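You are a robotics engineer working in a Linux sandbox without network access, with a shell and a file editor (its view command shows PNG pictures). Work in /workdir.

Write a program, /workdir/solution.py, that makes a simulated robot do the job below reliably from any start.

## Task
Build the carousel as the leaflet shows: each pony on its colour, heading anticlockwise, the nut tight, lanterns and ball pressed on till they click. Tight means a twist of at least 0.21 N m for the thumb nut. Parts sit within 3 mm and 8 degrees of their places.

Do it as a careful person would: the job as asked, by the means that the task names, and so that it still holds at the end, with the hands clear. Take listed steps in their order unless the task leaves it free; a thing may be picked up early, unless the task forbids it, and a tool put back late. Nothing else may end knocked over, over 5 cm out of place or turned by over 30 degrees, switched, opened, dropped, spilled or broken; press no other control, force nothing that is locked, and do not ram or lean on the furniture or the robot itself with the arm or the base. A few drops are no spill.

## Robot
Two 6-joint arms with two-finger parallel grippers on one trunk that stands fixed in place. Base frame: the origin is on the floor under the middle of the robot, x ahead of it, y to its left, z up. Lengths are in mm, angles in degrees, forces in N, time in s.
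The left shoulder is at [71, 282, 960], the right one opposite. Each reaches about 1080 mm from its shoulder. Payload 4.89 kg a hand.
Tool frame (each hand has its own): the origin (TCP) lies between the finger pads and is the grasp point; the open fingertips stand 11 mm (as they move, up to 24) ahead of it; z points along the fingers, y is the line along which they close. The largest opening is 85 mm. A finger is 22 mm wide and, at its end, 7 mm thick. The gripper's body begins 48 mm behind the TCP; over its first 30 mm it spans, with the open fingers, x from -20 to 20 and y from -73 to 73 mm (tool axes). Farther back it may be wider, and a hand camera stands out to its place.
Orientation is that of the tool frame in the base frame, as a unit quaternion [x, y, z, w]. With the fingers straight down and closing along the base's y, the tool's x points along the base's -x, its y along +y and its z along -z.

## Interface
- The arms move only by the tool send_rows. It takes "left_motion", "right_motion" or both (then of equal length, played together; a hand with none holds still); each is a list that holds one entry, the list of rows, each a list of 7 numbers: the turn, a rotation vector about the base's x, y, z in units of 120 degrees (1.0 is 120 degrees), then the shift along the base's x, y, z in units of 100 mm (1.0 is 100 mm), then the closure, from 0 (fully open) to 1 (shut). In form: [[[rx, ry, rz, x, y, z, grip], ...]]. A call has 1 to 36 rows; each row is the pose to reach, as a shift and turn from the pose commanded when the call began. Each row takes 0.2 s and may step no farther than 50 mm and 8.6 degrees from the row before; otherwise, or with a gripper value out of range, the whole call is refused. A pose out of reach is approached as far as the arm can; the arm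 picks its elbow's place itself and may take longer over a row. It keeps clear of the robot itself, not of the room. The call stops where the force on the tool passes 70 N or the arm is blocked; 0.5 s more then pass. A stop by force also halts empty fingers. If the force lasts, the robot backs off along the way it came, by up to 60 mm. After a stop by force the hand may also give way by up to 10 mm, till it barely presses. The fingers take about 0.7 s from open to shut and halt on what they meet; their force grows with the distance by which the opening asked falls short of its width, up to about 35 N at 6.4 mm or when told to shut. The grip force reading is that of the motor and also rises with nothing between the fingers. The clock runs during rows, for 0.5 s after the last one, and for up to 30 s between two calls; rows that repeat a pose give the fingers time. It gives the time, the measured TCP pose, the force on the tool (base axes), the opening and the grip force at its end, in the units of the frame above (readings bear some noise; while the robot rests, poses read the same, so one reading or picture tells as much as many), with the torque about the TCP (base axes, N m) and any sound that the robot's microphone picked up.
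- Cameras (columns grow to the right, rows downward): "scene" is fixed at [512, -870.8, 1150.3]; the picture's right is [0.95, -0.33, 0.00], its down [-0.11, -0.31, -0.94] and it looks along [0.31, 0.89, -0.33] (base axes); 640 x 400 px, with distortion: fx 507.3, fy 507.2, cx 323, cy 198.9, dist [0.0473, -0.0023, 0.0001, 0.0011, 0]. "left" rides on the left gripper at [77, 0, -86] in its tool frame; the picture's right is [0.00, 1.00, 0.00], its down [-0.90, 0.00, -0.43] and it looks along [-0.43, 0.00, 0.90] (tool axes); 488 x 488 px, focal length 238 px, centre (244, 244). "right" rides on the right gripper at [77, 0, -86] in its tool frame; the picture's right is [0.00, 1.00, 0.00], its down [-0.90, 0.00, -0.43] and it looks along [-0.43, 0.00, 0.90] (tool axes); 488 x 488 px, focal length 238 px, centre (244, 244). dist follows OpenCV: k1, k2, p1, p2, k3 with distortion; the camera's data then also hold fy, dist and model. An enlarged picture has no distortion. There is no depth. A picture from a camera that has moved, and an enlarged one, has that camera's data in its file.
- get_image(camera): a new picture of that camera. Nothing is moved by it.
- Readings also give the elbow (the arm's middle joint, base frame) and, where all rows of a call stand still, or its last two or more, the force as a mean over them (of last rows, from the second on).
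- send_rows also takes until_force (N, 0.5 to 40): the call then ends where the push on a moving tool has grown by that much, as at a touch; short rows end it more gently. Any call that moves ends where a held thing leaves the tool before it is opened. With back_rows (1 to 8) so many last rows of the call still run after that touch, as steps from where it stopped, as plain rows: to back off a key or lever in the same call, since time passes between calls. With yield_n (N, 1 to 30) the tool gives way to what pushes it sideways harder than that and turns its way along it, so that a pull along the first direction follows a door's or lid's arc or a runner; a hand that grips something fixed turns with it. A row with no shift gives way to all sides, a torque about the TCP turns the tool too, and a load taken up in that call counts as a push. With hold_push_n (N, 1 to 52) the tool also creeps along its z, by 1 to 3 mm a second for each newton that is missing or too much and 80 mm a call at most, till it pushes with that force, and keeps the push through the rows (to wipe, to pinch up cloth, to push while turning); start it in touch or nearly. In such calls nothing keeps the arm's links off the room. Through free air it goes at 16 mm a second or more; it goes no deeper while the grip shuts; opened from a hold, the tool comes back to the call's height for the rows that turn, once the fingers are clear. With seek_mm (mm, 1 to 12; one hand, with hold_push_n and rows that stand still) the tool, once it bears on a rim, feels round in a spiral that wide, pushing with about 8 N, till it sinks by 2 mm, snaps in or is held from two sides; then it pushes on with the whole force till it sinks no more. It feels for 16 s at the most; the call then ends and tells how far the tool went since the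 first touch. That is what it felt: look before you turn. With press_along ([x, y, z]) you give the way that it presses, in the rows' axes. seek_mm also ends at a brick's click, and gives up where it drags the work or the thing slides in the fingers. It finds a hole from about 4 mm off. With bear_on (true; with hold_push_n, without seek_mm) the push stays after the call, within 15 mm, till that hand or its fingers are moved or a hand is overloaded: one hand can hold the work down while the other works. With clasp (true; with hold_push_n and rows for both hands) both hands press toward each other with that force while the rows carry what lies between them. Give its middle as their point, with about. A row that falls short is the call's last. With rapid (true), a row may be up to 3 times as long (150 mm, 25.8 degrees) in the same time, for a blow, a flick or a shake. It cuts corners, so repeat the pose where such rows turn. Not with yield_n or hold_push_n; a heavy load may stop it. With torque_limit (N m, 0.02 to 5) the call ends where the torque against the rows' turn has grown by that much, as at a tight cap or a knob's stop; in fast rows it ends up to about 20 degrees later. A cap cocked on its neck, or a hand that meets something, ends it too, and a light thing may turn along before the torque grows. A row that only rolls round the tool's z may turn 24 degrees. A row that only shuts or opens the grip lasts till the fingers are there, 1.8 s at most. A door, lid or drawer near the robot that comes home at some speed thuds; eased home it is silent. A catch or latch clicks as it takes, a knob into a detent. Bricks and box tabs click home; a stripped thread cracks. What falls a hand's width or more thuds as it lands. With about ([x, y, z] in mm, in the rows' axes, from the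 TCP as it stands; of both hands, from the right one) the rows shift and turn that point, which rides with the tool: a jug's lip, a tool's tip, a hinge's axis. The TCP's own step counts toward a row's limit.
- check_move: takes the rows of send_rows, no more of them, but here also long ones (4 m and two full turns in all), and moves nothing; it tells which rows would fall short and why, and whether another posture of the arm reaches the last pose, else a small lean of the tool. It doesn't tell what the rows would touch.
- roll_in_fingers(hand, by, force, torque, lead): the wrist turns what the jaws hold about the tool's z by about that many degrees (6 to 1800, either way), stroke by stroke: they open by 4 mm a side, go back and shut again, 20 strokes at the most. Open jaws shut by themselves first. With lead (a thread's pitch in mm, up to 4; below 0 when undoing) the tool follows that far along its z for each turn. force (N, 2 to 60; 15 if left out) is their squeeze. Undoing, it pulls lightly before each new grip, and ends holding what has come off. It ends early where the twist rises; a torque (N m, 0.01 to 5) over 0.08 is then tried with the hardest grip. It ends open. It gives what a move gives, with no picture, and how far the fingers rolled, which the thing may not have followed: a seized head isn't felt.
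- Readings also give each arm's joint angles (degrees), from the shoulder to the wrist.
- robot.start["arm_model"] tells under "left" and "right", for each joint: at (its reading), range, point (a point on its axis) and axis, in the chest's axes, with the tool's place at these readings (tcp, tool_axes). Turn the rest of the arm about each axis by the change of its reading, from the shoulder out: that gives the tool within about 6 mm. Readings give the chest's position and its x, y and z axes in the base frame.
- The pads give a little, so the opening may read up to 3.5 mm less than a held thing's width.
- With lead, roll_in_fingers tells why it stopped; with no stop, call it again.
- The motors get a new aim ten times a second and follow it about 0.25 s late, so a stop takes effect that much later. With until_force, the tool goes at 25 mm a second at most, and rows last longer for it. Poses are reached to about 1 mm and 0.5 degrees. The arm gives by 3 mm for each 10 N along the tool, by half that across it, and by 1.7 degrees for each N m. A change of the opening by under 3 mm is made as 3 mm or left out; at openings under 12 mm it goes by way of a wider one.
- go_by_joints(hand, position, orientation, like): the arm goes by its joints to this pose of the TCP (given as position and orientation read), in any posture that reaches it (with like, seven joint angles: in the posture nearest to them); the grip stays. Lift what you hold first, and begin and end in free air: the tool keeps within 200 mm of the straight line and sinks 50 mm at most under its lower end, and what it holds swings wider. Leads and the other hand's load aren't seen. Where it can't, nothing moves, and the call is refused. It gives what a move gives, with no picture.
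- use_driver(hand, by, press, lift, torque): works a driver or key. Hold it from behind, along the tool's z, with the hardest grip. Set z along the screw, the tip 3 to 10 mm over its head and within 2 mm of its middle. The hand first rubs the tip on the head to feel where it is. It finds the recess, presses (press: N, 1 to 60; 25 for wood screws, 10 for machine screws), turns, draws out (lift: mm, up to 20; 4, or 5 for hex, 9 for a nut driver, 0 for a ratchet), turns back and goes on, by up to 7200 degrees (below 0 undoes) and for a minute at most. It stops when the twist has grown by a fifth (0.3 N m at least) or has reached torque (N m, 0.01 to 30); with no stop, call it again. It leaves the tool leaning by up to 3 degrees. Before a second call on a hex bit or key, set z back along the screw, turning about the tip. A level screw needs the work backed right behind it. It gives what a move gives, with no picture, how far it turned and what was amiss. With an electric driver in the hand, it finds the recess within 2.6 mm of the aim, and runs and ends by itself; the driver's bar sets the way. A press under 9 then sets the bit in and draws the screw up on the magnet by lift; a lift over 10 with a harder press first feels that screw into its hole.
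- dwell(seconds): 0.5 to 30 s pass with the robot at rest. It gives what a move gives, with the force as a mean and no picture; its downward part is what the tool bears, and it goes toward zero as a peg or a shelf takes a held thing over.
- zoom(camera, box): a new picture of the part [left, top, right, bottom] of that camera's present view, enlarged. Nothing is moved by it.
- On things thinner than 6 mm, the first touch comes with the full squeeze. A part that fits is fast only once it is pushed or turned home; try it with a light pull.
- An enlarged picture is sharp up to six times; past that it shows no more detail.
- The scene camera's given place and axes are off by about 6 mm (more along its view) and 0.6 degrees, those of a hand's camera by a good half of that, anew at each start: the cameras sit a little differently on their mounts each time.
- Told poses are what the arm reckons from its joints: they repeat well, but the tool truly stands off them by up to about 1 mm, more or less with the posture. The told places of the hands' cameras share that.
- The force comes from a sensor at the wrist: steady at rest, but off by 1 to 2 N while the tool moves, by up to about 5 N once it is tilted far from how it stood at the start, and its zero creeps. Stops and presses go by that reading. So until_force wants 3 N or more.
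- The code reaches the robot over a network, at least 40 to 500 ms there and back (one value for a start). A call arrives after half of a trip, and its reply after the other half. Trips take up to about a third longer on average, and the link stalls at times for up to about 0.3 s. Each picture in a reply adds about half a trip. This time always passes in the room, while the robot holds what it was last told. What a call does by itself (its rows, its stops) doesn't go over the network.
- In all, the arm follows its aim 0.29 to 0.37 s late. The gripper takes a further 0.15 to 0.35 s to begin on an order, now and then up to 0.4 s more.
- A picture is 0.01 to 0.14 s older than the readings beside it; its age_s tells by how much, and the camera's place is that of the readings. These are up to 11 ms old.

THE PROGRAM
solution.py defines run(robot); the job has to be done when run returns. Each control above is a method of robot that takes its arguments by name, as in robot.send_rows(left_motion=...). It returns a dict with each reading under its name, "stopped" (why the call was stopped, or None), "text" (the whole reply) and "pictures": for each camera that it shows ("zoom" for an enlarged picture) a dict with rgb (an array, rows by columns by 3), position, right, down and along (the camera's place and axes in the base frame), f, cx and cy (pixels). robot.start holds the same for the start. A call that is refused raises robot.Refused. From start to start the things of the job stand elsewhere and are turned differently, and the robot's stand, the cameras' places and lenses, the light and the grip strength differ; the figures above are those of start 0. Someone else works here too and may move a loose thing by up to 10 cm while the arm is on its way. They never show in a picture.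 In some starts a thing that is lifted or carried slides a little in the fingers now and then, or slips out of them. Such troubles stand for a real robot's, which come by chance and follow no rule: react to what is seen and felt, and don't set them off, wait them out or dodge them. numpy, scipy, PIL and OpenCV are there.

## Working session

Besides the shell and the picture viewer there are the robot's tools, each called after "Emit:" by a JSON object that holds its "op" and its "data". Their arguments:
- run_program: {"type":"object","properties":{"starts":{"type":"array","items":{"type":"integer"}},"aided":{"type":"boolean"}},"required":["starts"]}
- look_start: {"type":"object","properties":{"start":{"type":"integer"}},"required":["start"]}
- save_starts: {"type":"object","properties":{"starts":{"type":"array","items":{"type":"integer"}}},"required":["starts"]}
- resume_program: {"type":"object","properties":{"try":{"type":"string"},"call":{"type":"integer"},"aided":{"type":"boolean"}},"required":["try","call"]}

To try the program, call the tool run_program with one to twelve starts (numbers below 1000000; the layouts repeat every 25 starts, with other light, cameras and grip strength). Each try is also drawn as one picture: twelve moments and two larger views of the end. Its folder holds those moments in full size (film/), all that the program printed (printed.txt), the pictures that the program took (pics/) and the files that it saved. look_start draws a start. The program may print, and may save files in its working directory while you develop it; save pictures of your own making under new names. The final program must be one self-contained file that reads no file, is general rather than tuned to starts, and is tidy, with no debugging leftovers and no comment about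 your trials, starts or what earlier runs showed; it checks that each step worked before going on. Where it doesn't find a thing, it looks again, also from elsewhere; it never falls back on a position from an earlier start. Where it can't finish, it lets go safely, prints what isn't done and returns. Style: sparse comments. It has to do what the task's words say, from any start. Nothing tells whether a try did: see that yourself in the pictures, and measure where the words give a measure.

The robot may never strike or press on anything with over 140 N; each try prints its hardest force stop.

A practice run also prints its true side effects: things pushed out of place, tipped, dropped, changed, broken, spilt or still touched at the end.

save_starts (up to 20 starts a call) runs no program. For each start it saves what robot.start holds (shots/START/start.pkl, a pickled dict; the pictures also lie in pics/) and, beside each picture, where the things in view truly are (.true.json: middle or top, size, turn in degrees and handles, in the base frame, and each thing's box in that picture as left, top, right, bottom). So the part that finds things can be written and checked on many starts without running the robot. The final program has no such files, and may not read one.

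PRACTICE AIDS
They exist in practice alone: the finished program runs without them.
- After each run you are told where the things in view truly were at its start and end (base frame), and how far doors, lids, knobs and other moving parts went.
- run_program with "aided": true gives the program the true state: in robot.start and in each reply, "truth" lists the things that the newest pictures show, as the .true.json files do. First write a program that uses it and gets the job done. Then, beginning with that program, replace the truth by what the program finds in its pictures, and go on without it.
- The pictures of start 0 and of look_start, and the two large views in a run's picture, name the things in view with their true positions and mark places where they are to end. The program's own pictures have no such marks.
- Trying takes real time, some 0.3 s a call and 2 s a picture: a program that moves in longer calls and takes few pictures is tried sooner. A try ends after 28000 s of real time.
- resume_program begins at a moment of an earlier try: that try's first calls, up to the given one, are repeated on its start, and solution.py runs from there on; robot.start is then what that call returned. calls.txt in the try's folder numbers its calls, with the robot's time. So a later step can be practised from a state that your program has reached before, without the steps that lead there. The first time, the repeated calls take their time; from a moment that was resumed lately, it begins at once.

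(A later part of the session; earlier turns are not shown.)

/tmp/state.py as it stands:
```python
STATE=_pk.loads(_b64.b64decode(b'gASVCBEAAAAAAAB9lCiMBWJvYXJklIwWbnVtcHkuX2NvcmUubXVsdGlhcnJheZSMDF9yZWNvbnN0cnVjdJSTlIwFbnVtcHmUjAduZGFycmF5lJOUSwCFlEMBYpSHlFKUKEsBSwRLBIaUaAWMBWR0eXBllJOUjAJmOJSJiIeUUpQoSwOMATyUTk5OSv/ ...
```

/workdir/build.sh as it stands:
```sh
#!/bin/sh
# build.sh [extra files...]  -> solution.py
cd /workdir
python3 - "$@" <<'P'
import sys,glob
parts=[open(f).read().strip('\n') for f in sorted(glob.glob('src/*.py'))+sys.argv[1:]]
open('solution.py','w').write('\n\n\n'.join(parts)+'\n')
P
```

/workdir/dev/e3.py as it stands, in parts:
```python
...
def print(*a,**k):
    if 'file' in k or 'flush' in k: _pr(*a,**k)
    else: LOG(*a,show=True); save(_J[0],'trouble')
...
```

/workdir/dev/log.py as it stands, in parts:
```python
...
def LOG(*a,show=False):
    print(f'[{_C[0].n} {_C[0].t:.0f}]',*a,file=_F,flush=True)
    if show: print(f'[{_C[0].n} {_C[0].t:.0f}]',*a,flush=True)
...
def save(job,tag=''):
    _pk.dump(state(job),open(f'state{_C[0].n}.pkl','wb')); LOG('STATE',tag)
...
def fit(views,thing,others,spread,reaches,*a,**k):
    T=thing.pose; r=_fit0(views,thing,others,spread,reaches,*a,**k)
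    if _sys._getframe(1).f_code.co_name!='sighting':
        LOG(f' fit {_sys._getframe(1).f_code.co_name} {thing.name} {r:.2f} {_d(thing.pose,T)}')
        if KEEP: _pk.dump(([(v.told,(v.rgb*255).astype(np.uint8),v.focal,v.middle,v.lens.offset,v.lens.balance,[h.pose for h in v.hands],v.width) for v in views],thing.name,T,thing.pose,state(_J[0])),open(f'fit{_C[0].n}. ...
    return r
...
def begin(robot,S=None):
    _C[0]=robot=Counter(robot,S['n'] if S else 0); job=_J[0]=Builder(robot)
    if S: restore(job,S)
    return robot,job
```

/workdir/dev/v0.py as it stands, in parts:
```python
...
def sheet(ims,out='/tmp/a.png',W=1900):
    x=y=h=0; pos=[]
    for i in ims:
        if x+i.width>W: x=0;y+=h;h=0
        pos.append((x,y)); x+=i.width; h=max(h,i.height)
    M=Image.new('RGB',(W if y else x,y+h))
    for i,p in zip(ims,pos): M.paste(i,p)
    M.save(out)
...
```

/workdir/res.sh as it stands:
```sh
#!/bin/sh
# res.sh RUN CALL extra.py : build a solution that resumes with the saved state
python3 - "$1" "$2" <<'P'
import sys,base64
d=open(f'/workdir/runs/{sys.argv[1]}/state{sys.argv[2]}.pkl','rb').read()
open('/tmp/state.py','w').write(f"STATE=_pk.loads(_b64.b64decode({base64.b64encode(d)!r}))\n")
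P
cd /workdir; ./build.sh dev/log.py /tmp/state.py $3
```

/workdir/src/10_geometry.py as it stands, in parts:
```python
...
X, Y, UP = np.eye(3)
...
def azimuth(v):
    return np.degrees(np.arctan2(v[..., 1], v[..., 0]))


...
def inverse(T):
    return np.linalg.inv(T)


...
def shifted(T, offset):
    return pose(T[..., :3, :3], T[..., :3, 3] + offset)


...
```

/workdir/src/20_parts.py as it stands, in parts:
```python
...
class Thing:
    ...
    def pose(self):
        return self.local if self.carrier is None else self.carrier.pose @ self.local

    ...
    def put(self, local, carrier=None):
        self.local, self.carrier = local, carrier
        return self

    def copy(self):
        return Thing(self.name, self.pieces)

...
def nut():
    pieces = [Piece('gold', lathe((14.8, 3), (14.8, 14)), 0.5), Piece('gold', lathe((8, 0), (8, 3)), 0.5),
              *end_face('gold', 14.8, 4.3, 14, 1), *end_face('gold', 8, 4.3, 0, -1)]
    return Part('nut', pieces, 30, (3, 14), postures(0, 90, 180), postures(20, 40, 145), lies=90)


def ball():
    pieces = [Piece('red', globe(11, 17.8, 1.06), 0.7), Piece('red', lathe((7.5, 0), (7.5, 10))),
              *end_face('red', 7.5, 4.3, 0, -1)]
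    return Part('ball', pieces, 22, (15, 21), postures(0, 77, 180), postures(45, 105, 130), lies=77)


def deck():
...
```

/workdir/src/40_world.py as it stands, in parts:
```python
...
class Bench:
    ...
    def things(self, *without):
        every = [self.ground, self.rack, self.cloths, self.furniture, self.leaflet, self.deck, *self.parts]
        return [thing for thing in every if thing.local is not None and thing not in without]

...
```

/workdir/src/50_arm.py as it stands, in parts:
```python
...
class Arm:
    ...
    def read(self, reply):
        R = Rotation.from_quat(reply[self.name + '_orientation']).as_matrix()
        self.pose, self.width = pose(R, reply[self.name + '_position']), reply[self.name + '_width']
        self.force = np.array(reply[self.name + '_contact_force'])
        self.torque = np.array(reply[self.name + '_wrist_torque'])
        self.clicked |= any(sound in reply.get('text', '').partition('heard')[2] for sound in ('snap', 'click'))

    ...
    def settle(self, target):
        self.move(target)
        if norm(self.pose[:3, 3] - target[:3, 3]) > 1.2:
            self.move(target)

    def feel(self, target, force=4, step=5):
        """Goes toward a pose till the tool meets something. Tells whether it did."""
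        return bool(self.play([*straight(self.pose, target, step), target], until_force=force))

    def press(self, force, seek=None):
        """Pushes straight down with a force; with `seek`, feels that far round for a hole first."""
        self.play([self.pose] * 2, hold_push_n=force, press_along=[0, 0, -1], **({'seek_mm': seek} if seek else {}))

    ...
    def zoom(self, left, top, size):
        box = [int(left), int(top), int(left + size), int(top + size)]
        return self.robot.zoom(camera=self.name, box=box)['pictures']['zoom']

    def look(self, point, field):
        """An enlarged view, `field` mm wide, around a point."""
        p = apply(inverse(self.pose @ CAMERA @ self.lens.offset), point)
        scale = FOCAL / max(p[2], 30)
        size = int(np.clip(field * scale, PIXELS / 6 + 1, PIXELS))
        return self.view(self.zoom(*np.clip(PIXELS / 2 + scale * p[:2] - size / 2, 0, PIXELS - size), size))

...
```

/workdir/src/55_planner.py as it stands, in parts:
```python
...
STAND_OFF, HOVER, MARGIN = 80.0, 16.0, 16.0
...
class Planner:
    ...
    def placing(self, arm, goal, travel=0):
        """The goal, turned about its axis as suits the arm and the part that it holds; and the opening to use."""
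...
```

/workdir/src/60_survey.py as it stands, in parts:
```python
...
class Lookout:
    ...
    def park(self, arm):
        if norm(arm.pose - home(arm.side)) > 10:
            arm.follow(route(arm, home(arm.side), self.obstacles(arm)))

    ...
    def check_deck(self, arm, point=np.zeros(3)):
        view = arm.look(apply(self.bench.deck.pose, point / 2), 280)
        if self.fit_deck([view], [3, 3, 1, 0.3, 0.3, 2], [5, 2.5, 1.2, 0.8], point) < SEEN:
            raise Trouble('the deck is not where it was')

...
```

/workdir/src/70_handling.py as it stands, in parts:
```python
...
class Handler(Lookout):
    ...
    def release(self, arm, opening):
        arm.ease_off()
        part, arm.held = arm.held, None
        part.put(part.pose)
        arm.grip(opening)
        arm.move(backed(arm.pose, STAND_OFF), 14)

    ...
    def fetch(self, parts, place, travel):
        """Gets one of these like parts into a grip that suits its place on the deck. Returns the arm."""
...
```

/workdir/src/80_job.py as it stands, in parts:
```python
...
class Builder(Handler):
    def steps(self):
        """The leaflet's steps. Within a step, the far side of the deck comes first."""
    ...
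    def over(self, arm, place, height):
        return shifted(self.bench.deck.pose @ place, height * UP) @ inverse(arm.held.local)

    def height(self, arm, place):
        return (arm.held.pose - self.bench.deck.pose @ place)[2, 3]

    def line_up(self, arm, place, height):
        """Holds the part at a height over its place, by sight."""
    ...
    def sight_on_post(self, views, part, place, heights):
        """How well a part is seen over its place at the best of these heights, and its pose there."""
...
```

```bash
cd /workdir; cut -c1-200 runs/020_start110/log.txt | grep -v '^left_\|^right_\|^chest' | head -70; ls runs/020_start110/pics | tail; python3 - <<'P'
exec(open('/workdir/dev/v0.py').read())
fs=sorted(glob.glob('/workdir/runs/020_start110/pics/*zoom.png'))[-7:]
sheet([Image.open(f).convert('RGB').resize((460,460)) for f in fs])
P
```

```text
[593 1188]   l play 4  at [ 749.8   57.9 1020.4] err [ 0.  -0.1 -0.1] f [-1.5 -3.4 -0.4] w 44.0 
[594 1191]   l play 13  at [ 620.4 -232.2  848.8] err [ 0.3  0.  -0.1] f [ 0.3 -0.7 -0.1] w 44.0 
[595 1191]  sighting nut 0.33 (array([ 622.9, -231.2,  747.4]), array([ 0., -0., -1.]))
[595 1191]  fit look_again nut 0.73 [ 0.3  0.8 -0.4] [-0.1  0.9 -0.2]
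[596 1193]   l play 4  at [ 622.2 -231.   818.3] err [-0.1  0.2 -0.2] f [ 0.1 -1.2  0.4] w 44.0 
[597 1195]   l play 5  at [ 622.6 -231.1  793.1] err [0.  0.1 0.6] f [ 0.2 -0.9  0.3] w 44.0 
[598 1197]   l play 6 {'until_force': 5} at [ 622.9 -231.6  767.9] err [ 0.1 -0.4 -0.6] f [ 0.1 -1.1  0.8] w 44.0 
[599 1199]   l play 4  at [ 622.9 -231.6  768. ] err [0.  0.  0.1] f [-0.3 -1.   0.5] w 29.5 
[600 1200]   l play 5  at [ 622.8 -231.6  781.8] err [-0.1  0.  -0.2] f [ 0.  -1.  -1.1] w 29.5 
[601 1200]  fit look_in_hand nut 0.79 [ 0.7  1.4 -0.4] [0.1 0.1 0.1]
[601 1200] PICK nut left merit 2.51 open 44/30  ok True lean -0 tcp [ 1.5 -0.3 28.8]
[602 1206]   l play 19  at [ 809.3   40.9 1016. ] err [0.1 0.  0.3] f [ 0.  -1.  -0.3] w 29.5 
[603 1206]  fit look_in_hand nut 0.74 [-0.1 -0.4 -0.4] [-0.1 -0.4  0.1]
[604 1206]  fit fit_deck carousel 0.84 [-0.5 -0.9 -1.6] [-0.1  0.1  0.1]
[605 1208]   l play 3  at [ 809.6   40.8 1004.1] err [0.3 0.1 0.1] f [ 0.6 -0.8 -0.5] w 29.5 
[605 1208] STATE over rod
[607 1214]   l play 32 {'until_force': 4} at [809.2  40.1 980.4] err [-0.4 -0.7  6.3] f [-0.2 -1.1  0.6] w 29.5 stopped in row 6 (left hand): the force on the tool changed by as much as was asked; the
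[607 1214] feel h 6.0 f [-0.2 -1.1  0.6] tq [0.11, 0.01, 0.02] w 29.5
[608 1221]    !! the left tool went since the first touch: [1.4, -1.4, -0.4]
[608 1221]   l play 2 {'hold_push_n': 8, 'press_along': [0, 0, -1], 'seek_mm': 5} at [810.6  38.9 979.8] err [ 1.4 -1.2 -0.6] f [-5.2  0.4  1.2] w 28.8 stopped in row 2 (left hand): it sank and bears 
[608 1221] seek h 5.4 f [-5.2  0.4  1.2] tq [0.07, -0.03, 0.05] w 28.8
[609 1221] STATE on rod
[610 1251]    !! fingers rolled: 360.0 / strokes: 4
[610 1251] t: 1251.2
fingers rolled: 360.0
strokes: 4
[610 1251] roll h 5.3 f [-0.6 -0.7 -0.2] tq [0.11, -0.11, 0.0] w 44.0
[612 1282]    !! fingers rolled: 360.0 / strokes: 4
[612 1282] t: 1282.0
fingers rolled: 360.0
strokes: 4
[612 1282] roll h 4.2 f [ 0.3 -0.8  0.4] tq [0.11, 0.03, 0.0] w 44.0
[614 1313]    !! fingers rolled: 360.0 / strokes: 4
[614 1313] t: 1313.0
fingers rolled: 360.0
strokes: 4
[614 1313] roll h 3.7 f [ 0.2 -0.7  0.1] tq [0.12, 0.03, 0.02] w 44.0
660_zoom.json
660_zoom.png
665_zoom.json
665_zoom.png
668_zoom.json
668_zoom.png
670_zoom.json
670_zoom.png
672_zoom.json
672_zoom.png
```

View /tmp/a.png

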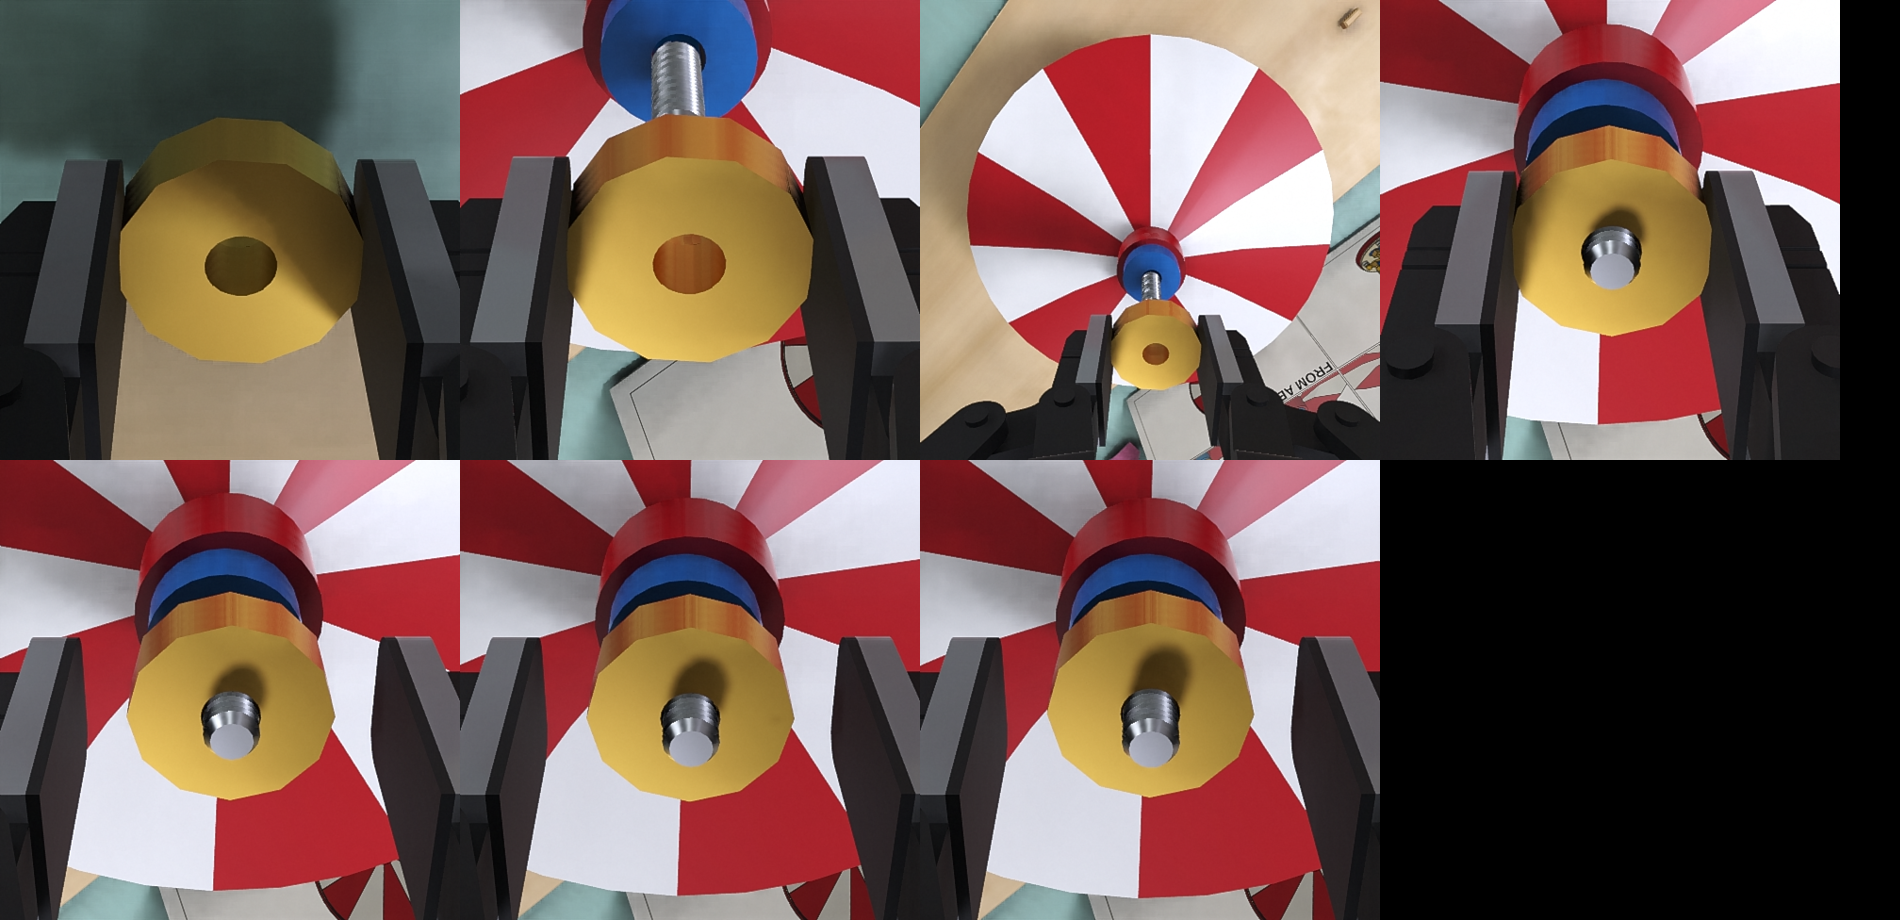

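```bash
cd /workdir
cat > dev/e4.py <<'E'
_sg=side_grips
def side_grips(part,leans):
    P,q=_sg(part,leans)
    if part.name=='nut' and len(leans)==23:
        k=(P[:,2,2]<-0.999)&(abs(P[:,0,3])<0.1); return P[k],q[k]
    return P,q
def run(robot):
    robot,job=begin(robot,STATE); b=job.bench
    step,last=list(job.steps())[-2:]
    arm=job.fetch(step.parts,step.place,step.travel)
    goal,opening=job.planner.placing(arm,b.deck.pose@step.place,step.travel)
    place=inverse(b.deck.pose)@goal
    job.line_up(arm,place,step.travel+HOVER)
    arm.settle(job.over(arm,place,step.travel+4))
    H=lambda s:LOG(s,f'h {job.height(arm,place):.1f} f {arm.force} tq {arm.torque.round(3).tolist()} w {arm.width}',show=True)
    arm.feel(shifted(arm.pose,-30*UP),4,1); H('feel')
    def see():
        v=arm.look(b.nut.middle,70); n=b.nut.copy().put(b.nut.pose); s=fit([v],n,b.things(b.nut),[1,1,4,.5,.5,.5],[3,1.5,1]); LOG('nut',round(s,2),n.pose[:3,3]-goal[:3,3],show=True)
        job.check_deck(arm); LOG('deck',b.deck.pose[:3,3],azimuth(b.deck.pose[:3,0]).round(1),show=True)
    see()
    for k in range(4):
        r=robot.roll_in_fingers(hand=arm.name,by=720,force=20,torque=0.3,lead=1.25); arm.read(r); H('roll'); LOG(r['stopped'],r['text'].split('chest axes')[1][60:],show=True)
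        see()
        if r['stopped'] or 'rolled: 720' not in r['text']: break
    arm.opening=opening+1; job.release(arm,opening); b.nut.put(place,b.deck); save(job,'nut')
    step=last
    arm=job.fetch(step.parts,step.place,step.travel)
    goal,opening=job.planner.placing(arm,b.deck.pose@step.place,step.travel)
    place=inverse(b.deck.pose)@goal
    job.line_up(arm,place,step.travel+HOVER)
    arm.settle(job.over(arm,place,step.travel+4)); H('over')
    arm.feel(shifted(arm.pose,-20*UP),4,1); H('feel'); arm.look(b.ball.middle,70)
    arm.clicked=False
    for f in 8,14,20,27,34:
        arm.press(f); H(f'press {f} {arm.clicked}')
        if arm.clicked: break
    job.release(arm,opening); b.ball.put(place,b.deck)
    LOG(job.sight_on_post([arm.look(b.ball.middle,70)],b.ball,place,[0]),show=True)
    job.park(arm)
E
./res.sh 019_start110 592 dev/e4.py
```

```text
(no output)
```

Emit:
{"op": "resume_program", "data": {"try": "019_start110", "call": 592}}

```text
start 110: the program ran to its end; ended at 1437 s after 55 calls; force stops 0; side effects: none; picture: runs/021_start110/film.png
truly, at the start (base frame, mm): carousel deck middle [810.0, 40.0, 861.0], turned -90.0 degrees; pink pony middle [830.0, 330.0, 803.0], turned -90.0 degrees; blue pony middle [895.0, 425.0, 803.0], turned -90.0 degrees; yellow pony middle [830.0, 235.0, 803.0], turned -90.0 degrees; green pony middle [895.0, 235.0, 803.0], turned -90.0 degrees; orange pony middle [830.0, 425.0, 803.0], turned -90.0 degrees; purple pony middle [895.0, 330.0, 803.0], turned -90.0 degrees; teal column drum middle [643.0, -17.0, 765.0], turned 30.0 degrees; white column drum middle [600.0, -78.0, 754.0], turned -61.0 degrees; purple column drum middle [898.0, -103.0, 765.0], turned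 -23.0 degrees; orange column drum middle [809.0, -108.0, 765.0], turned 21.0 degrees; striped canopy middle [861.0, -326.0, 774.0], turned -131.0 degrees; canopy collar middle [623.0, -293.0, 745.0], turned 30.0 degrees; toy lantern middle [814.0, 486.0, 748.0], turned -33.0 degrees; toy lantern middle [961.0, 368.0, 748.0], turned -3.0 degrees; toy lantern middle [788.0, 240.0, 759.0], turned 146.0 degrees
truly, at the end (base frame, mm): carousel deck middle [809.0, 40.0, 861.0], turned -91.0 degrees; pink pony middle [743.0, 41.0, 829.0], turned -90.0 degrees; blue pony middle [775.0, -16.0, 829.0], turned -30.0 degrees; yellow pony middle [841.0, -17.0, 829.0], turned 29.0 degrees; green pony middle [875.0, 40.0, 829.0], turned 89.0 degrees; orange pony middle [843.0, 98.0, 829.0], turned 149.0 degrees; purple pony middle [777.0, 98.0, 829.0], turned -151.0 degrees; teal column drum middle [809.0, 40.0, 791.0], turned 32.0 degrees; white column drum middle [809.0, 41.0, 819.0], turned -44.0 degrees; purple column drum middle [809.0, 40.0, 847.0], turned -7.0 degrees; striped canopy middle [810.0, 40.0, 912.0], turned -106.0 degrees; canopy collar middle [809.0, 41.0, 940.0], turned 19.0 degrees; toy lantern middle [808.0, -51.0, 794.0], turned -126.0 degrees; toy lantern middle [731.0, 87.0, 794.0], turned -44.0 degrees; toy lantern middle [887.0, -6.0, 794.0], turned -126.0 degrees; toy lantern middle [888.0, 85.0, 794.0], turned 131.0 degrees
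[607 1214] feel h 6.1 f [-0.3 -0.4  0.3] tq [0.07, -0.03, 0.02] w 29.5
[608 1214] nut 0.77 [-0.7  0.1  6.2]
[609 1214] deck [810.3  41.2 776.8] -0.7
[610 1268] roll h 3.9 f [ 0.8 -1.1  0. ] tq [0.17, 0.1, 0.0] w 44.8
[610 1268] None s rolled: 720.0
strokes: 6
[611 1268] nut 0.79 [-0.6 -0.   3.6]
[612 1268] deck [810.3  41.3 776.8] -0.6
[613 1322] roll h 0.7 f [ 0.5 -0.7 -0.2] tq [0.1, 0.06, 0.01] w 44.4
[613 1322] None s rolled: 720.0
strokes: 6
[614 1322] nut 0.79 [-0.7 -0.   1.1]
[615 1322] deck [810.3  41.5 776.8] -0.6
[616 1384] roll h -3.2 f [ 0.6 -0.5  0.1] tq [0.08, 0.08, 0.01] w 44.0
[616 1384] the twist at the wrist rose to the torque asked for s rolled: 691.0
strokes: 7
stopped: the twist at the wrist rose to the torque asked for
[617 1384] nut 0.78 [-0.9  0.1 -1. ]
[618 1384] deck [810.   41.6 776.8] -0.7
[635 1417] over h 11.5 f [0.2 1.  1. ] tq [-0.11, 0.15, -0.06] w 21.6
[636 1421] feel h -0.2 f [-0.6  1.1  1.9] tq [-0.1, 0.06, -0.09] w 21.6
[638 1423] press 8 False h -0.3 f [-0.5  1.1  6.4] tq [-0.09, 0.01, -0.09] w 21.6
[639 1424] press 14 False h -0.4 f [ 0.1  1.6 13.5] tq [-0.09, -0.12, -0.14] w 21.6
[640 1425] press 20 False h -1.1 f [ 0.4  1.1 17. ] tq [-0.04, -0.19, -0.1] w 21.6
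[641 1426] press 27 True h -5.8 f [ 1.8  2.2 17. ] tq [-0.04, -0.16, -0.1] w 21.6
[646 1433] (np.float64(0.8014591999373297), array([[  1. ,  -0.2,  -0. , 810.9],
       [  0.2,   1. ,  -0. ,  40.6],
       [  0. ,   0. ,   1. , 961.1],
       [  0. ,   0. ,   0. ,   1. ]]))
```

```bash
cd /workdir
sed -n '/\[618/,$p' runs/021_start110/log.txt | cut -c1-230 | grep -v '^left_\|^right_\|^chest' | head -60; cat runs/021_start110/printed.txt | tail -5; python3 - <<'P'
exec(open('/workdir/dev/v0.py').read())
fs=sorted(glob.glob('/workdir/runs/021_start110/pics/*zoom.png'))[-8:]
sheet([Image.open(f).convert('RGB').resize((460,460)) for f in fs])
P
```

```text
[618 1384]  fit fit_deck carousel 0.91 [-0.3  0.1 -1. ] [ 0.   0.1 -0.1]
[618 1384] deck [810.   41.6 776.8] -0.7
[619 1386]   l play 4  at [809.3  40.7 971.3] err [0.  0.  0.1] f [ 0.8 -0.4 -0.1] w 44.0 
[620 1388]   l play 8  at [ 810.2   41.1 1050.7] err [-0.5 -0.4 -0.6] f [ 0.3 -1.   0. ] w 44.0 
[620 1388] STATE nut
[621 1392]   r play 4  at [ 449.8 -440.  1069.8] err [0. 0. 0.] f [-0.2  0.8  0.4] w 36.0 
[622 1396]   l play 17  at [ 450.7  440.  1070.3] err [0.7 0.  0.3] f [ 0.7 -1.4  0.1] w 44.0 
[623 1399]   r play 12  at [ 678.7 -332.5  859.6] err [-0.2  0.3 -0.3] f [0.5 0.7 1.1] w 36.0 
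[624 1399]  sighting ball 0.80 (array([ 668. , -327.8,  761. ]), array([ 0.9, -0.4,  0.2]))
[624 1399]  fit look_again ball 0.81 [ 1.   0.2 -1.2] [-3.6  0.2 -2.1]
[625 1401]   r play 4  at [ 674.8 -331.1  829.6] err [0.1 0.1 0.2] f [0.6 0.7 1.2] w 36.0 
[626 1403]   r play 5  at [ 672.6 -329.8  803.6] err [0.3 0.2 0. ] f [0.  0.5 1.3] w 36.0 
[627 1405]   r play 6 {'until_force': 5} at [ 669.7 -329.2  779.8] err [-0.4 -0.3  0.1] f [0.6 0.6 0.6] w 36.0 
[628 1407]   r play 4  at [ 669.8 -329.2  779.8] err [0.1 0.  0. ] f [1.1 0.7 1. ] w 21.6 
[629 1408]   r play 5  at [ 669.8 -329.1  793.6] err [ 0.   0.1 -0.2] f [0.5 0.1 0.9] w 21.6 
[630 1408]  fit look_in_hand ball 0.63 [ 0.8  0.2 -0.4] [ 0.5  1.1 -0.1]
[630 1408] PICK ball right merit 3.22 open 36/22  ok True lean -71 tcp [-19.3  -0.3  20.5]
[632 1415]   r play 23  at [ 791.2   36.3 1008. ] err [-0.1 -0.2  0.7] f [-0.5  1.4  1. ] w 21.6 
[633 1415]  fit look_in_hand ball 0.54 [ 0.8 -0.1 -0.1] [-0.1 -1.2 -0. ]
[634 1415]  fit fit_deck carousel 0.73 [-0.5 -0.  -1.3] [0.3 0.1 0. ]
[635 1417]   r play 4  at [790.5  35.8 995.3] err [-0.1  0.2 -0.5] f [0.2 1.  1. ] w 21.6 
[635 1417] over h 11.5 f [0.2 1.  1. ] tq [-0.11, 0.15, -0.06] w 21.6
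[636 1421]   r play 22 {'until_force': 4} at [791.   35.8 983.5] err [0.5 0.  8.2] f [-0.6  1.1  1.9] w 21.6 stopped in row 17 (right hand): the force on the tool changed by as much as was asked; the
[636 1421] feel h -0.2 f [-0.6  1.1  1.9] tq [-0.1, 0.06, -0.09] w 21.6
[638 1423]   r play 2 {'hold_push_n': 8, 'press_along': [0, 0, -1]} at [790.9  35.7 983.3] err [-0.1 -0.1 -0.2] f [-0.5  1.1  6.4] w 21.6 
[638 1423] press 8 False h -0.3 f [-0.5  1.1  6.4] tq [-0.09, 0.01, -0.09] w 21.6
[639 1424]   r play 2 {'hold_push_n': 14, 'press_along': [0, 0, -1]} at [790.7  35.7 983. ] err [-0.2  0.  -0.3] f [ 0.1  1.6 13.5] w 21.6 
[639 1424] press 14 False h -0.4 f [ 0.1  1.6 13.5] tq [-0.09, -0.12, -0.14] w 21.6
[640 1425]   r play 2 {'hold_push_n': 20, 'press_along': [0, 0, -1]} at [790.5  35.4 982.2] err [-0.2 -0.3 -0.8] f [ 0.4  1.1 17. ] w 21.6 
[640 1425] press 20 False h -1.1 f [ 0.4  1.1 17. ] tq [-0.04, -0.19, -0.1] w 21.6
[641 1426]    !! heard: snap
[641 1426]   r play 2 {'hold_push_n': 27, 'press_along': [0, 0, -1]} at [790.8  35.7 977.5] err [ 0.3  0.3 -4.7] f [ 1.8  2.2 17. ] w 21.6 
[641 1426] press 27 True h -5.8 f [ 1.8  2.2 17. ] tq [-0.04, -0.16, -0.1] w 21.6
[642 1427]   r play 3  at [791.   35.8 977.7] err [ 0.2  0.1 -6.6] f [-0.5  1.   6.4] w 21.6 
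[643 1428]   r play 3  at [791.   35.8 977.8] err [ 0.   0.  -2.5] f [-0.7  1.1  1.7] w 21.6 
[644 1430]   r play 4  at [791.   35.7 977.5] err [ 0.  -0.1 -0.3] f [-0.8  1.2  0.6] w 36.0 
[645 1433]   r play 8  at [ 717.9   17.2 1004.4] err [-0.2 -0.3 -0.5] f [-0.9  1.3  1.3] w 36.0 
[646 1433]  fit sight_on_post ball 0.80 [ 1.2  0.  -1.7] [ 0.4 -0.6 -0.2]
[646 1433] (np.float64(0.8014591999373297), array([[  1. ,  -0.2,  -0. , 810.9],
       [  0.2,   1. ,  -0. ,  40.6],
       [  0. ,   0. ,   1. , 961.1],
       [  0. ,   0. ,   0. ,   1. ]]))
[647 1437]   r play 17  at [ 449.9 -439.5 1070.6] err [-0.1  0.5  0.6] f [0.3 1.1 0.1] w 36.0 
[641 1426] press 27 True h -5.8 f [ 1.8  2.2 17. ] tq [-0.04, -0.16, -0.1] w 21.6
[646 1433] (np.float64(0.8014591999373297), array([[  1. ,  -0.2,  -0. , 810.9],
       [  0.2,   1. ,  -0. ,  40.6],
       [  0. ,   0. ,   1. , 961.1],
       [  0. ,   0. ,   0. ,   1. ]]))
```

View /tmp/a.png

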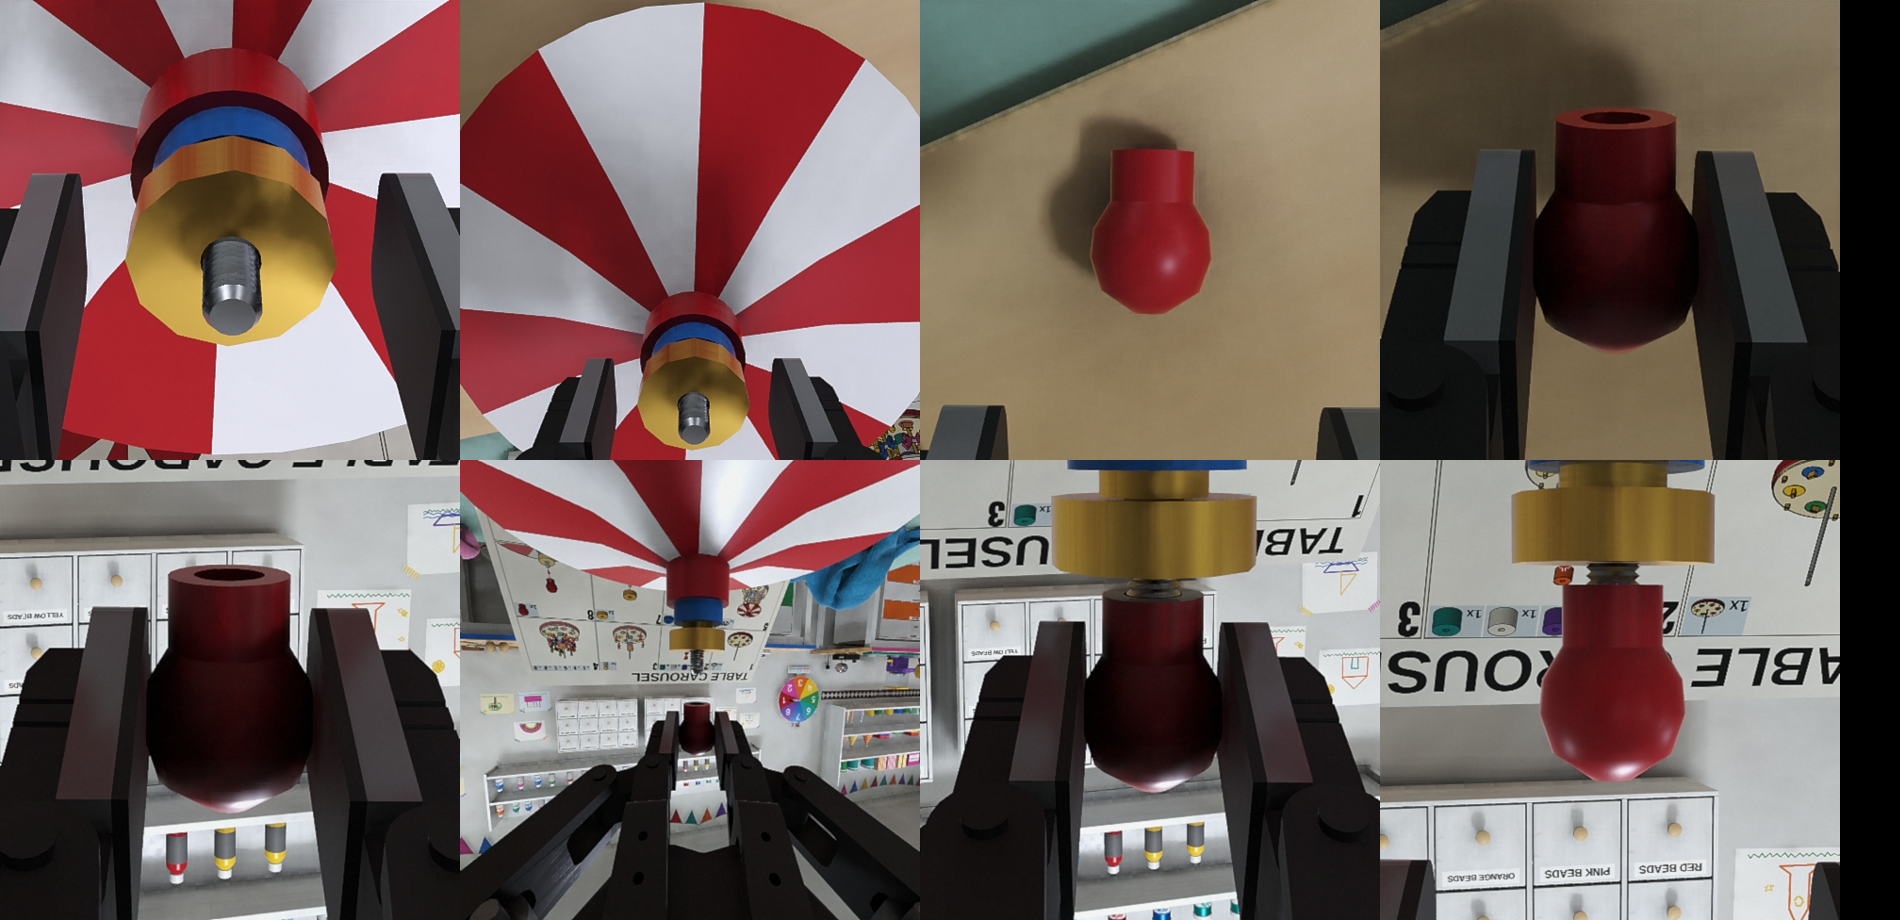

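View /workdir/runs/021_start110/film.png

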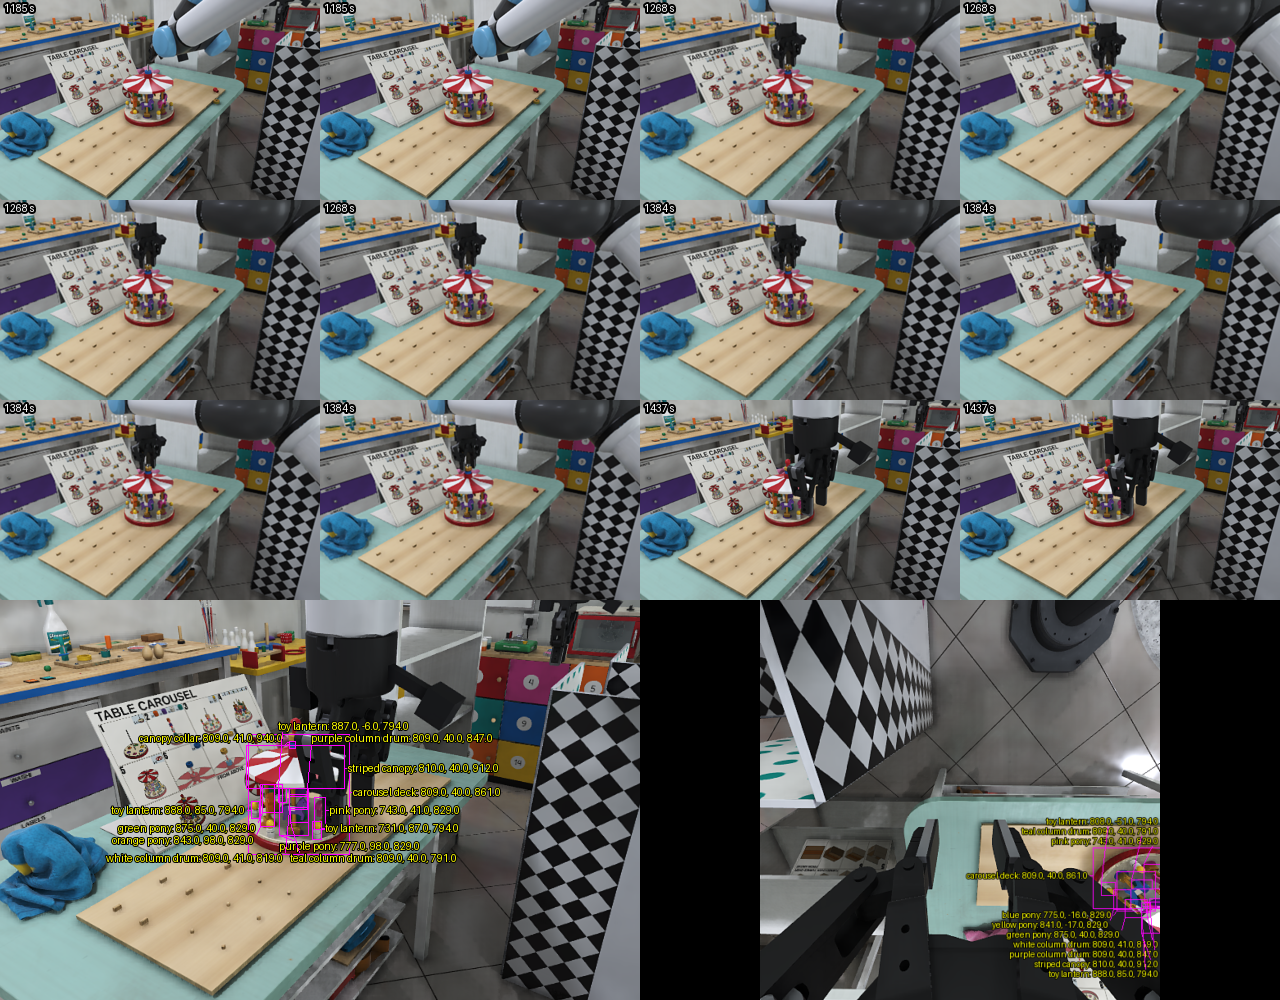

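```bash
cd /workdir && for r in 102 103 104 108 110; do echo == $r; cut -c1-200 runs/019_start$r/printed.txt | head -14; done; echo; grep -n -B14 -A3 'left the tool\|not in the fingers' runs/019_start104/log.txt | cut -c1-210 | head -90
```

```text
== 102
[74 137] [] [813.3  40.3 776.7]
[116 246] white drum: the white drum is not where it was
[431 1062] green pony: the green pony is not in its place
[634 1424] end
== 103
[67 134] [] [809.5 -60.2 777.3]
[274 664] lantern 4: the lantern does not click
[326 750] lantern 4: the lantern is not where it was
[583 1269] orange pony: the orange pony does not go on
[733 1501] yellow pony: the yellow pony does not go on
[883 1792] end
== 104
[67 142] [] [860.2 -10.  777.1]
[139 346] orange drum: the orange drum is not where it was
[401 1004] orange pony: stopped in row 18 (left hand): the held thing left the tool; the commanded pose is now the measured one
[472 1109] orange pony: the orange pony was not found
[541 1212] orange pony: the orange pony was not found
[610 1316] orange pony: the orange pony was not found
[679 1419] orange pony: the orange pony was not found
[748 1522] orange pony: the orange pony was not found
[748 1522] GIVE UP the orange pony could not be put on
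== 108
[67 136] [] [809.6  39.8 777.6]
[385 900] green pony: the green pony does not go on
[506 1083] green pony: the green pony does not go on
[626 1260] green pony: the green pony does not go on
[629 1269] green pony: stopped in row 20 (left hand): the held thing left the tool; the commanded pose is now the measured one
[699 1360] green pony: the green pony was not found
[768 1452] green pony: the green pony was not found
[768 1452] GIVE UP the green pony could not be put on
== 110
[67 113] [] [809.5  39.1 776.8]
[373 825] green pony: the green pony is not in its place
[592 1186] end

371-[389 976]   l play 4  at [884.6 -69.7 887.4] err [0. 0. 0.] f [ 1.  -0.7  2.2] w 26.3 
372-[390 979]   l play 8  at [839.8 -80.8 953.4] err [-0.1  0.1  0.6] f [ 1.7 -0.9  1.6] w 26.3 
373-[391 979]  fit sight_on_post yellow pony 0.77 [-0.2 -0.1  0.1] [ 0.1 -0.2 -1. ]
374-[391 979] STATE yellow pony
375-[392 985]   l play 20  at [856.6 350.9 936.5] err [-0.2  0.2 -0.1] f [ 1.  -1.2  1.8] w 26.3 
376-[393 985]  sighting orange pony 0.74 (array([879.5, 374.7, 803.2]), array([ 0., -0.,  1.]))
377-[393 985]  fit look_again orange pony 0.74 [0.1 0.4 0.3] [-0.1 -0.2  0.1]
378-[394 988]   l play 4  at [864.3 358.5 908.9] err [ 0.6 -0.3  0.1] f [ 1.3 -0.8  2.1] w 26.3 
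379-[395 990]   l play 5  at [869.9 365.1 884. ] err [-0.4 -0.2 -0.5] f [ 0.8 -0.6  2. ] w 26.3 
380-[396 992]   l play 6 {'until_force': 5} at [876.4 371.5 862. ] err [ 0.1  0.2 -0. ] f [ 0.9 -0.8  1.5] w 26.3 
381-[397 995]   l play 4  at [876.3 371.7 862.2] err [-0.1  0.2  0.2] f [ 0.8 -1.1  2.1] w 11.5 
382-[398 997]   l play 6  at [876.4 371.6 886. ] err [ 0.1 -0.1 -0.2] f [ 0.7 -0.6  1.1] w 11.5 
383-[399 997]  fit look_in_hand orange pony 0.77 [ 0.6 -0.   0.7] [ 0.1 -0.4  0.2]
384-[399 997] PICK orange pony left merit 3.34 open 26/12  ok True lean -21 tcp [  3.2  -3.2 110.7]
385:[400 1003]   l play 31  at [852.3 143.1 949.1] err [-39.9  92.1  35.3] f [ 1.3 -0.7  0.6] w 0.0 stopped in row 18 (left hand): the held thing left the tool; the commanded pose is now the
386-[401 1004]   l play 2  at [852.6 143.2 948.8] err [ 0.3  0.1 -0.3] f [ 1.2 -0.7  0.5] w 0.0 
387:[401 1004] orange pony: stopped in row 18 (left hand): the held thing left the tool; the commanded pose is now the measured one
388-[401 1004] STATE trouble
389-[402 1006]   l play 6  at [853.  142.9 973.1] err [ 0.4 -0.3  0.3] f [ 0.9 -0.5  0.4] w 0.0 
390-[403 1010]   l play 12  at [ 558.9  199.7 1089.6] err [-1.1 -0.3 -0.4] f [ 1.2 -1.3  1.2] w 0.0 
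```

```bash
cd /workdir && grep -n -B14 -A3 'left the tool\|not in the fingers' runs/019_start108/log.txt | cut -c1-210 | head -70; cat tab2.py; python3 - <<'P'
import json,glob,numpy as np
for n in range(25):
    T=[t for f in glob.glob(f'/workdir/shots/{n}/**/*.true.json',recursive=True) for t in json.load(open(f))]
    d=[t for t in T if 'deck' in t['name']][0]; c=np.array(d['centre'][:2]); print(n,c,d['yaw'],round(min(np.hypot(c[0]-60,c[1]-s*420) for s in(1,-1))),end=' | ')
P
```

```text
952-[623 1256]   l play 3  at [880.8  43.3 901.8] err [ 0.   0.  -0.3] f [ 0.2  0.4 -0.2] w 11.8 
953-[624 1258]   l play 15 {'until_force': 3} at [880.4  43.4 899.1] err [-0.4  0.1 13. ] f [0.1 0.3 0.4] w 11.8 stopped in row 6 (left hand): the force on the tool changed by as much as was asked; the c
954-[625 1260]   l play 3  at [880.6  43.6 903. ] err [ 0.2  0.2 -0.1] f [-0.2  0.8 -0.6] w 11.8 
955-[626 1260]  fit look_in_hand green pony 0.09 [-0.3 -2.8  0.3] [-2.8  0.8 -0.5]
956-[626 1260]  fit look_in_hand green pony 0.08 [-0.6 -3.8 -0.9] [-4.2  1.  -0.3]
957-[626 1260]  fit look_in_hand green pony 0.11 [-2.6 -5.2 -2.7] [-1.2 -0.1 -0.1]
958-[626 1260]  fit look_in_hand green pony 0.12 [ 0.7 -0.5 -0.4] [-2.1  2.8 -0.9]
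959-[626 1260]  fit look_in_hand green pony 0.06 [-0.2 -0.8 -0. ] [-1.5 -0.2  0. ]
960-[626 1260]  fit look_in_hand green pony 0.12 [-0.  -2.7 -1.5] [-2.   2.8 -0.2]
961-[626 1260]  fit look_in_hand green pony 0.10 [-0.7 -1.1  0.1] [-1.9  0.9  0.3]
962-[626 1260] green pony: the green pony does not go on
963-[626 1260] STATE trouble
964-[627 1263]   l play 6  at [880.5  43.5 927.1] err [-0.1 -0.1  0.1] f [ 0.   0.7 -1. ] w 11.8 
965-[628 1268]    !! heard: thud
966:[628 1268]   l play 28  at [ 640.9  192.6 1059.3] err [ 80.9  -7.4 -30.7] f [-0.5  0.6 -0.4] w 0.0 stopped in row 20 (left hand): the held thing left the tool; the commanded pose is now the
967-[629 1269]   l play 2  at [ 640.9  192.6 1059.4] err [0.  0.  0.1] f [-0.3  0.8  0. ] w 0.0 
968:[629 1269] green pony: stopped in row 20 (left hand): the held thing left the tool; the commanded pose is now the measured one
969-[629 1269] STATE trouble
970-[630 1272]   l play 6  at [ 640.6  192.5 1083.3] err [-0.3 -0.1 -0.1] f [-0.7  1.   0.2] w 0.0 
971-[631 1274]   l play 7  at [ 560.   200.  1089.8] err [ 0.   0.  -0.2] f [-0.9  1.  -0.1] w 0.0 
import json,glob,pickle,sys
for s in map(int,sys.argv[1:]):
    seen={}
    for c in ['scene','left','right']:
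        for t in json.load(open(f'shots/{s}/pics/000_{c}.true.json'))['things']:
            seen[(t['name'],tuple(t.get('centre',t.get('top',[]))))]=t
    d=pickle.load(open(f'shots/{s}/start.pkl','rb'))
    out=[]
    for k in sorted(seen):
        t=seen[k]
        if 'pony' in t['name'] and 'yellow' not in t['name']: continue
        n=t['name'].replace(' column drum','D').replace('toy lantern','L').replace('canopy collar','col').replace('carousel ','').replace('striped ','').replace('yellow pony','yp')
        c=t['centre']
        out.append(f"{n}({c[0]:.0f},{c[1]:.0f},{c[2]:.0f}"+(f" y{t['yaw']:.0f}" if n in('L','deck','yp') or t['tilt'] else '')+(f" T{t['tilt']}" if (t['tilt'] and not(n=='L' and t['tilt'] in(89,90,91))) else '')+")")
    print(s,' '.join(out))Traceback (most recent call last):
  File "<stdin>", line 4, in <module>
TypeError: string indices must be integers, not 'str'
```

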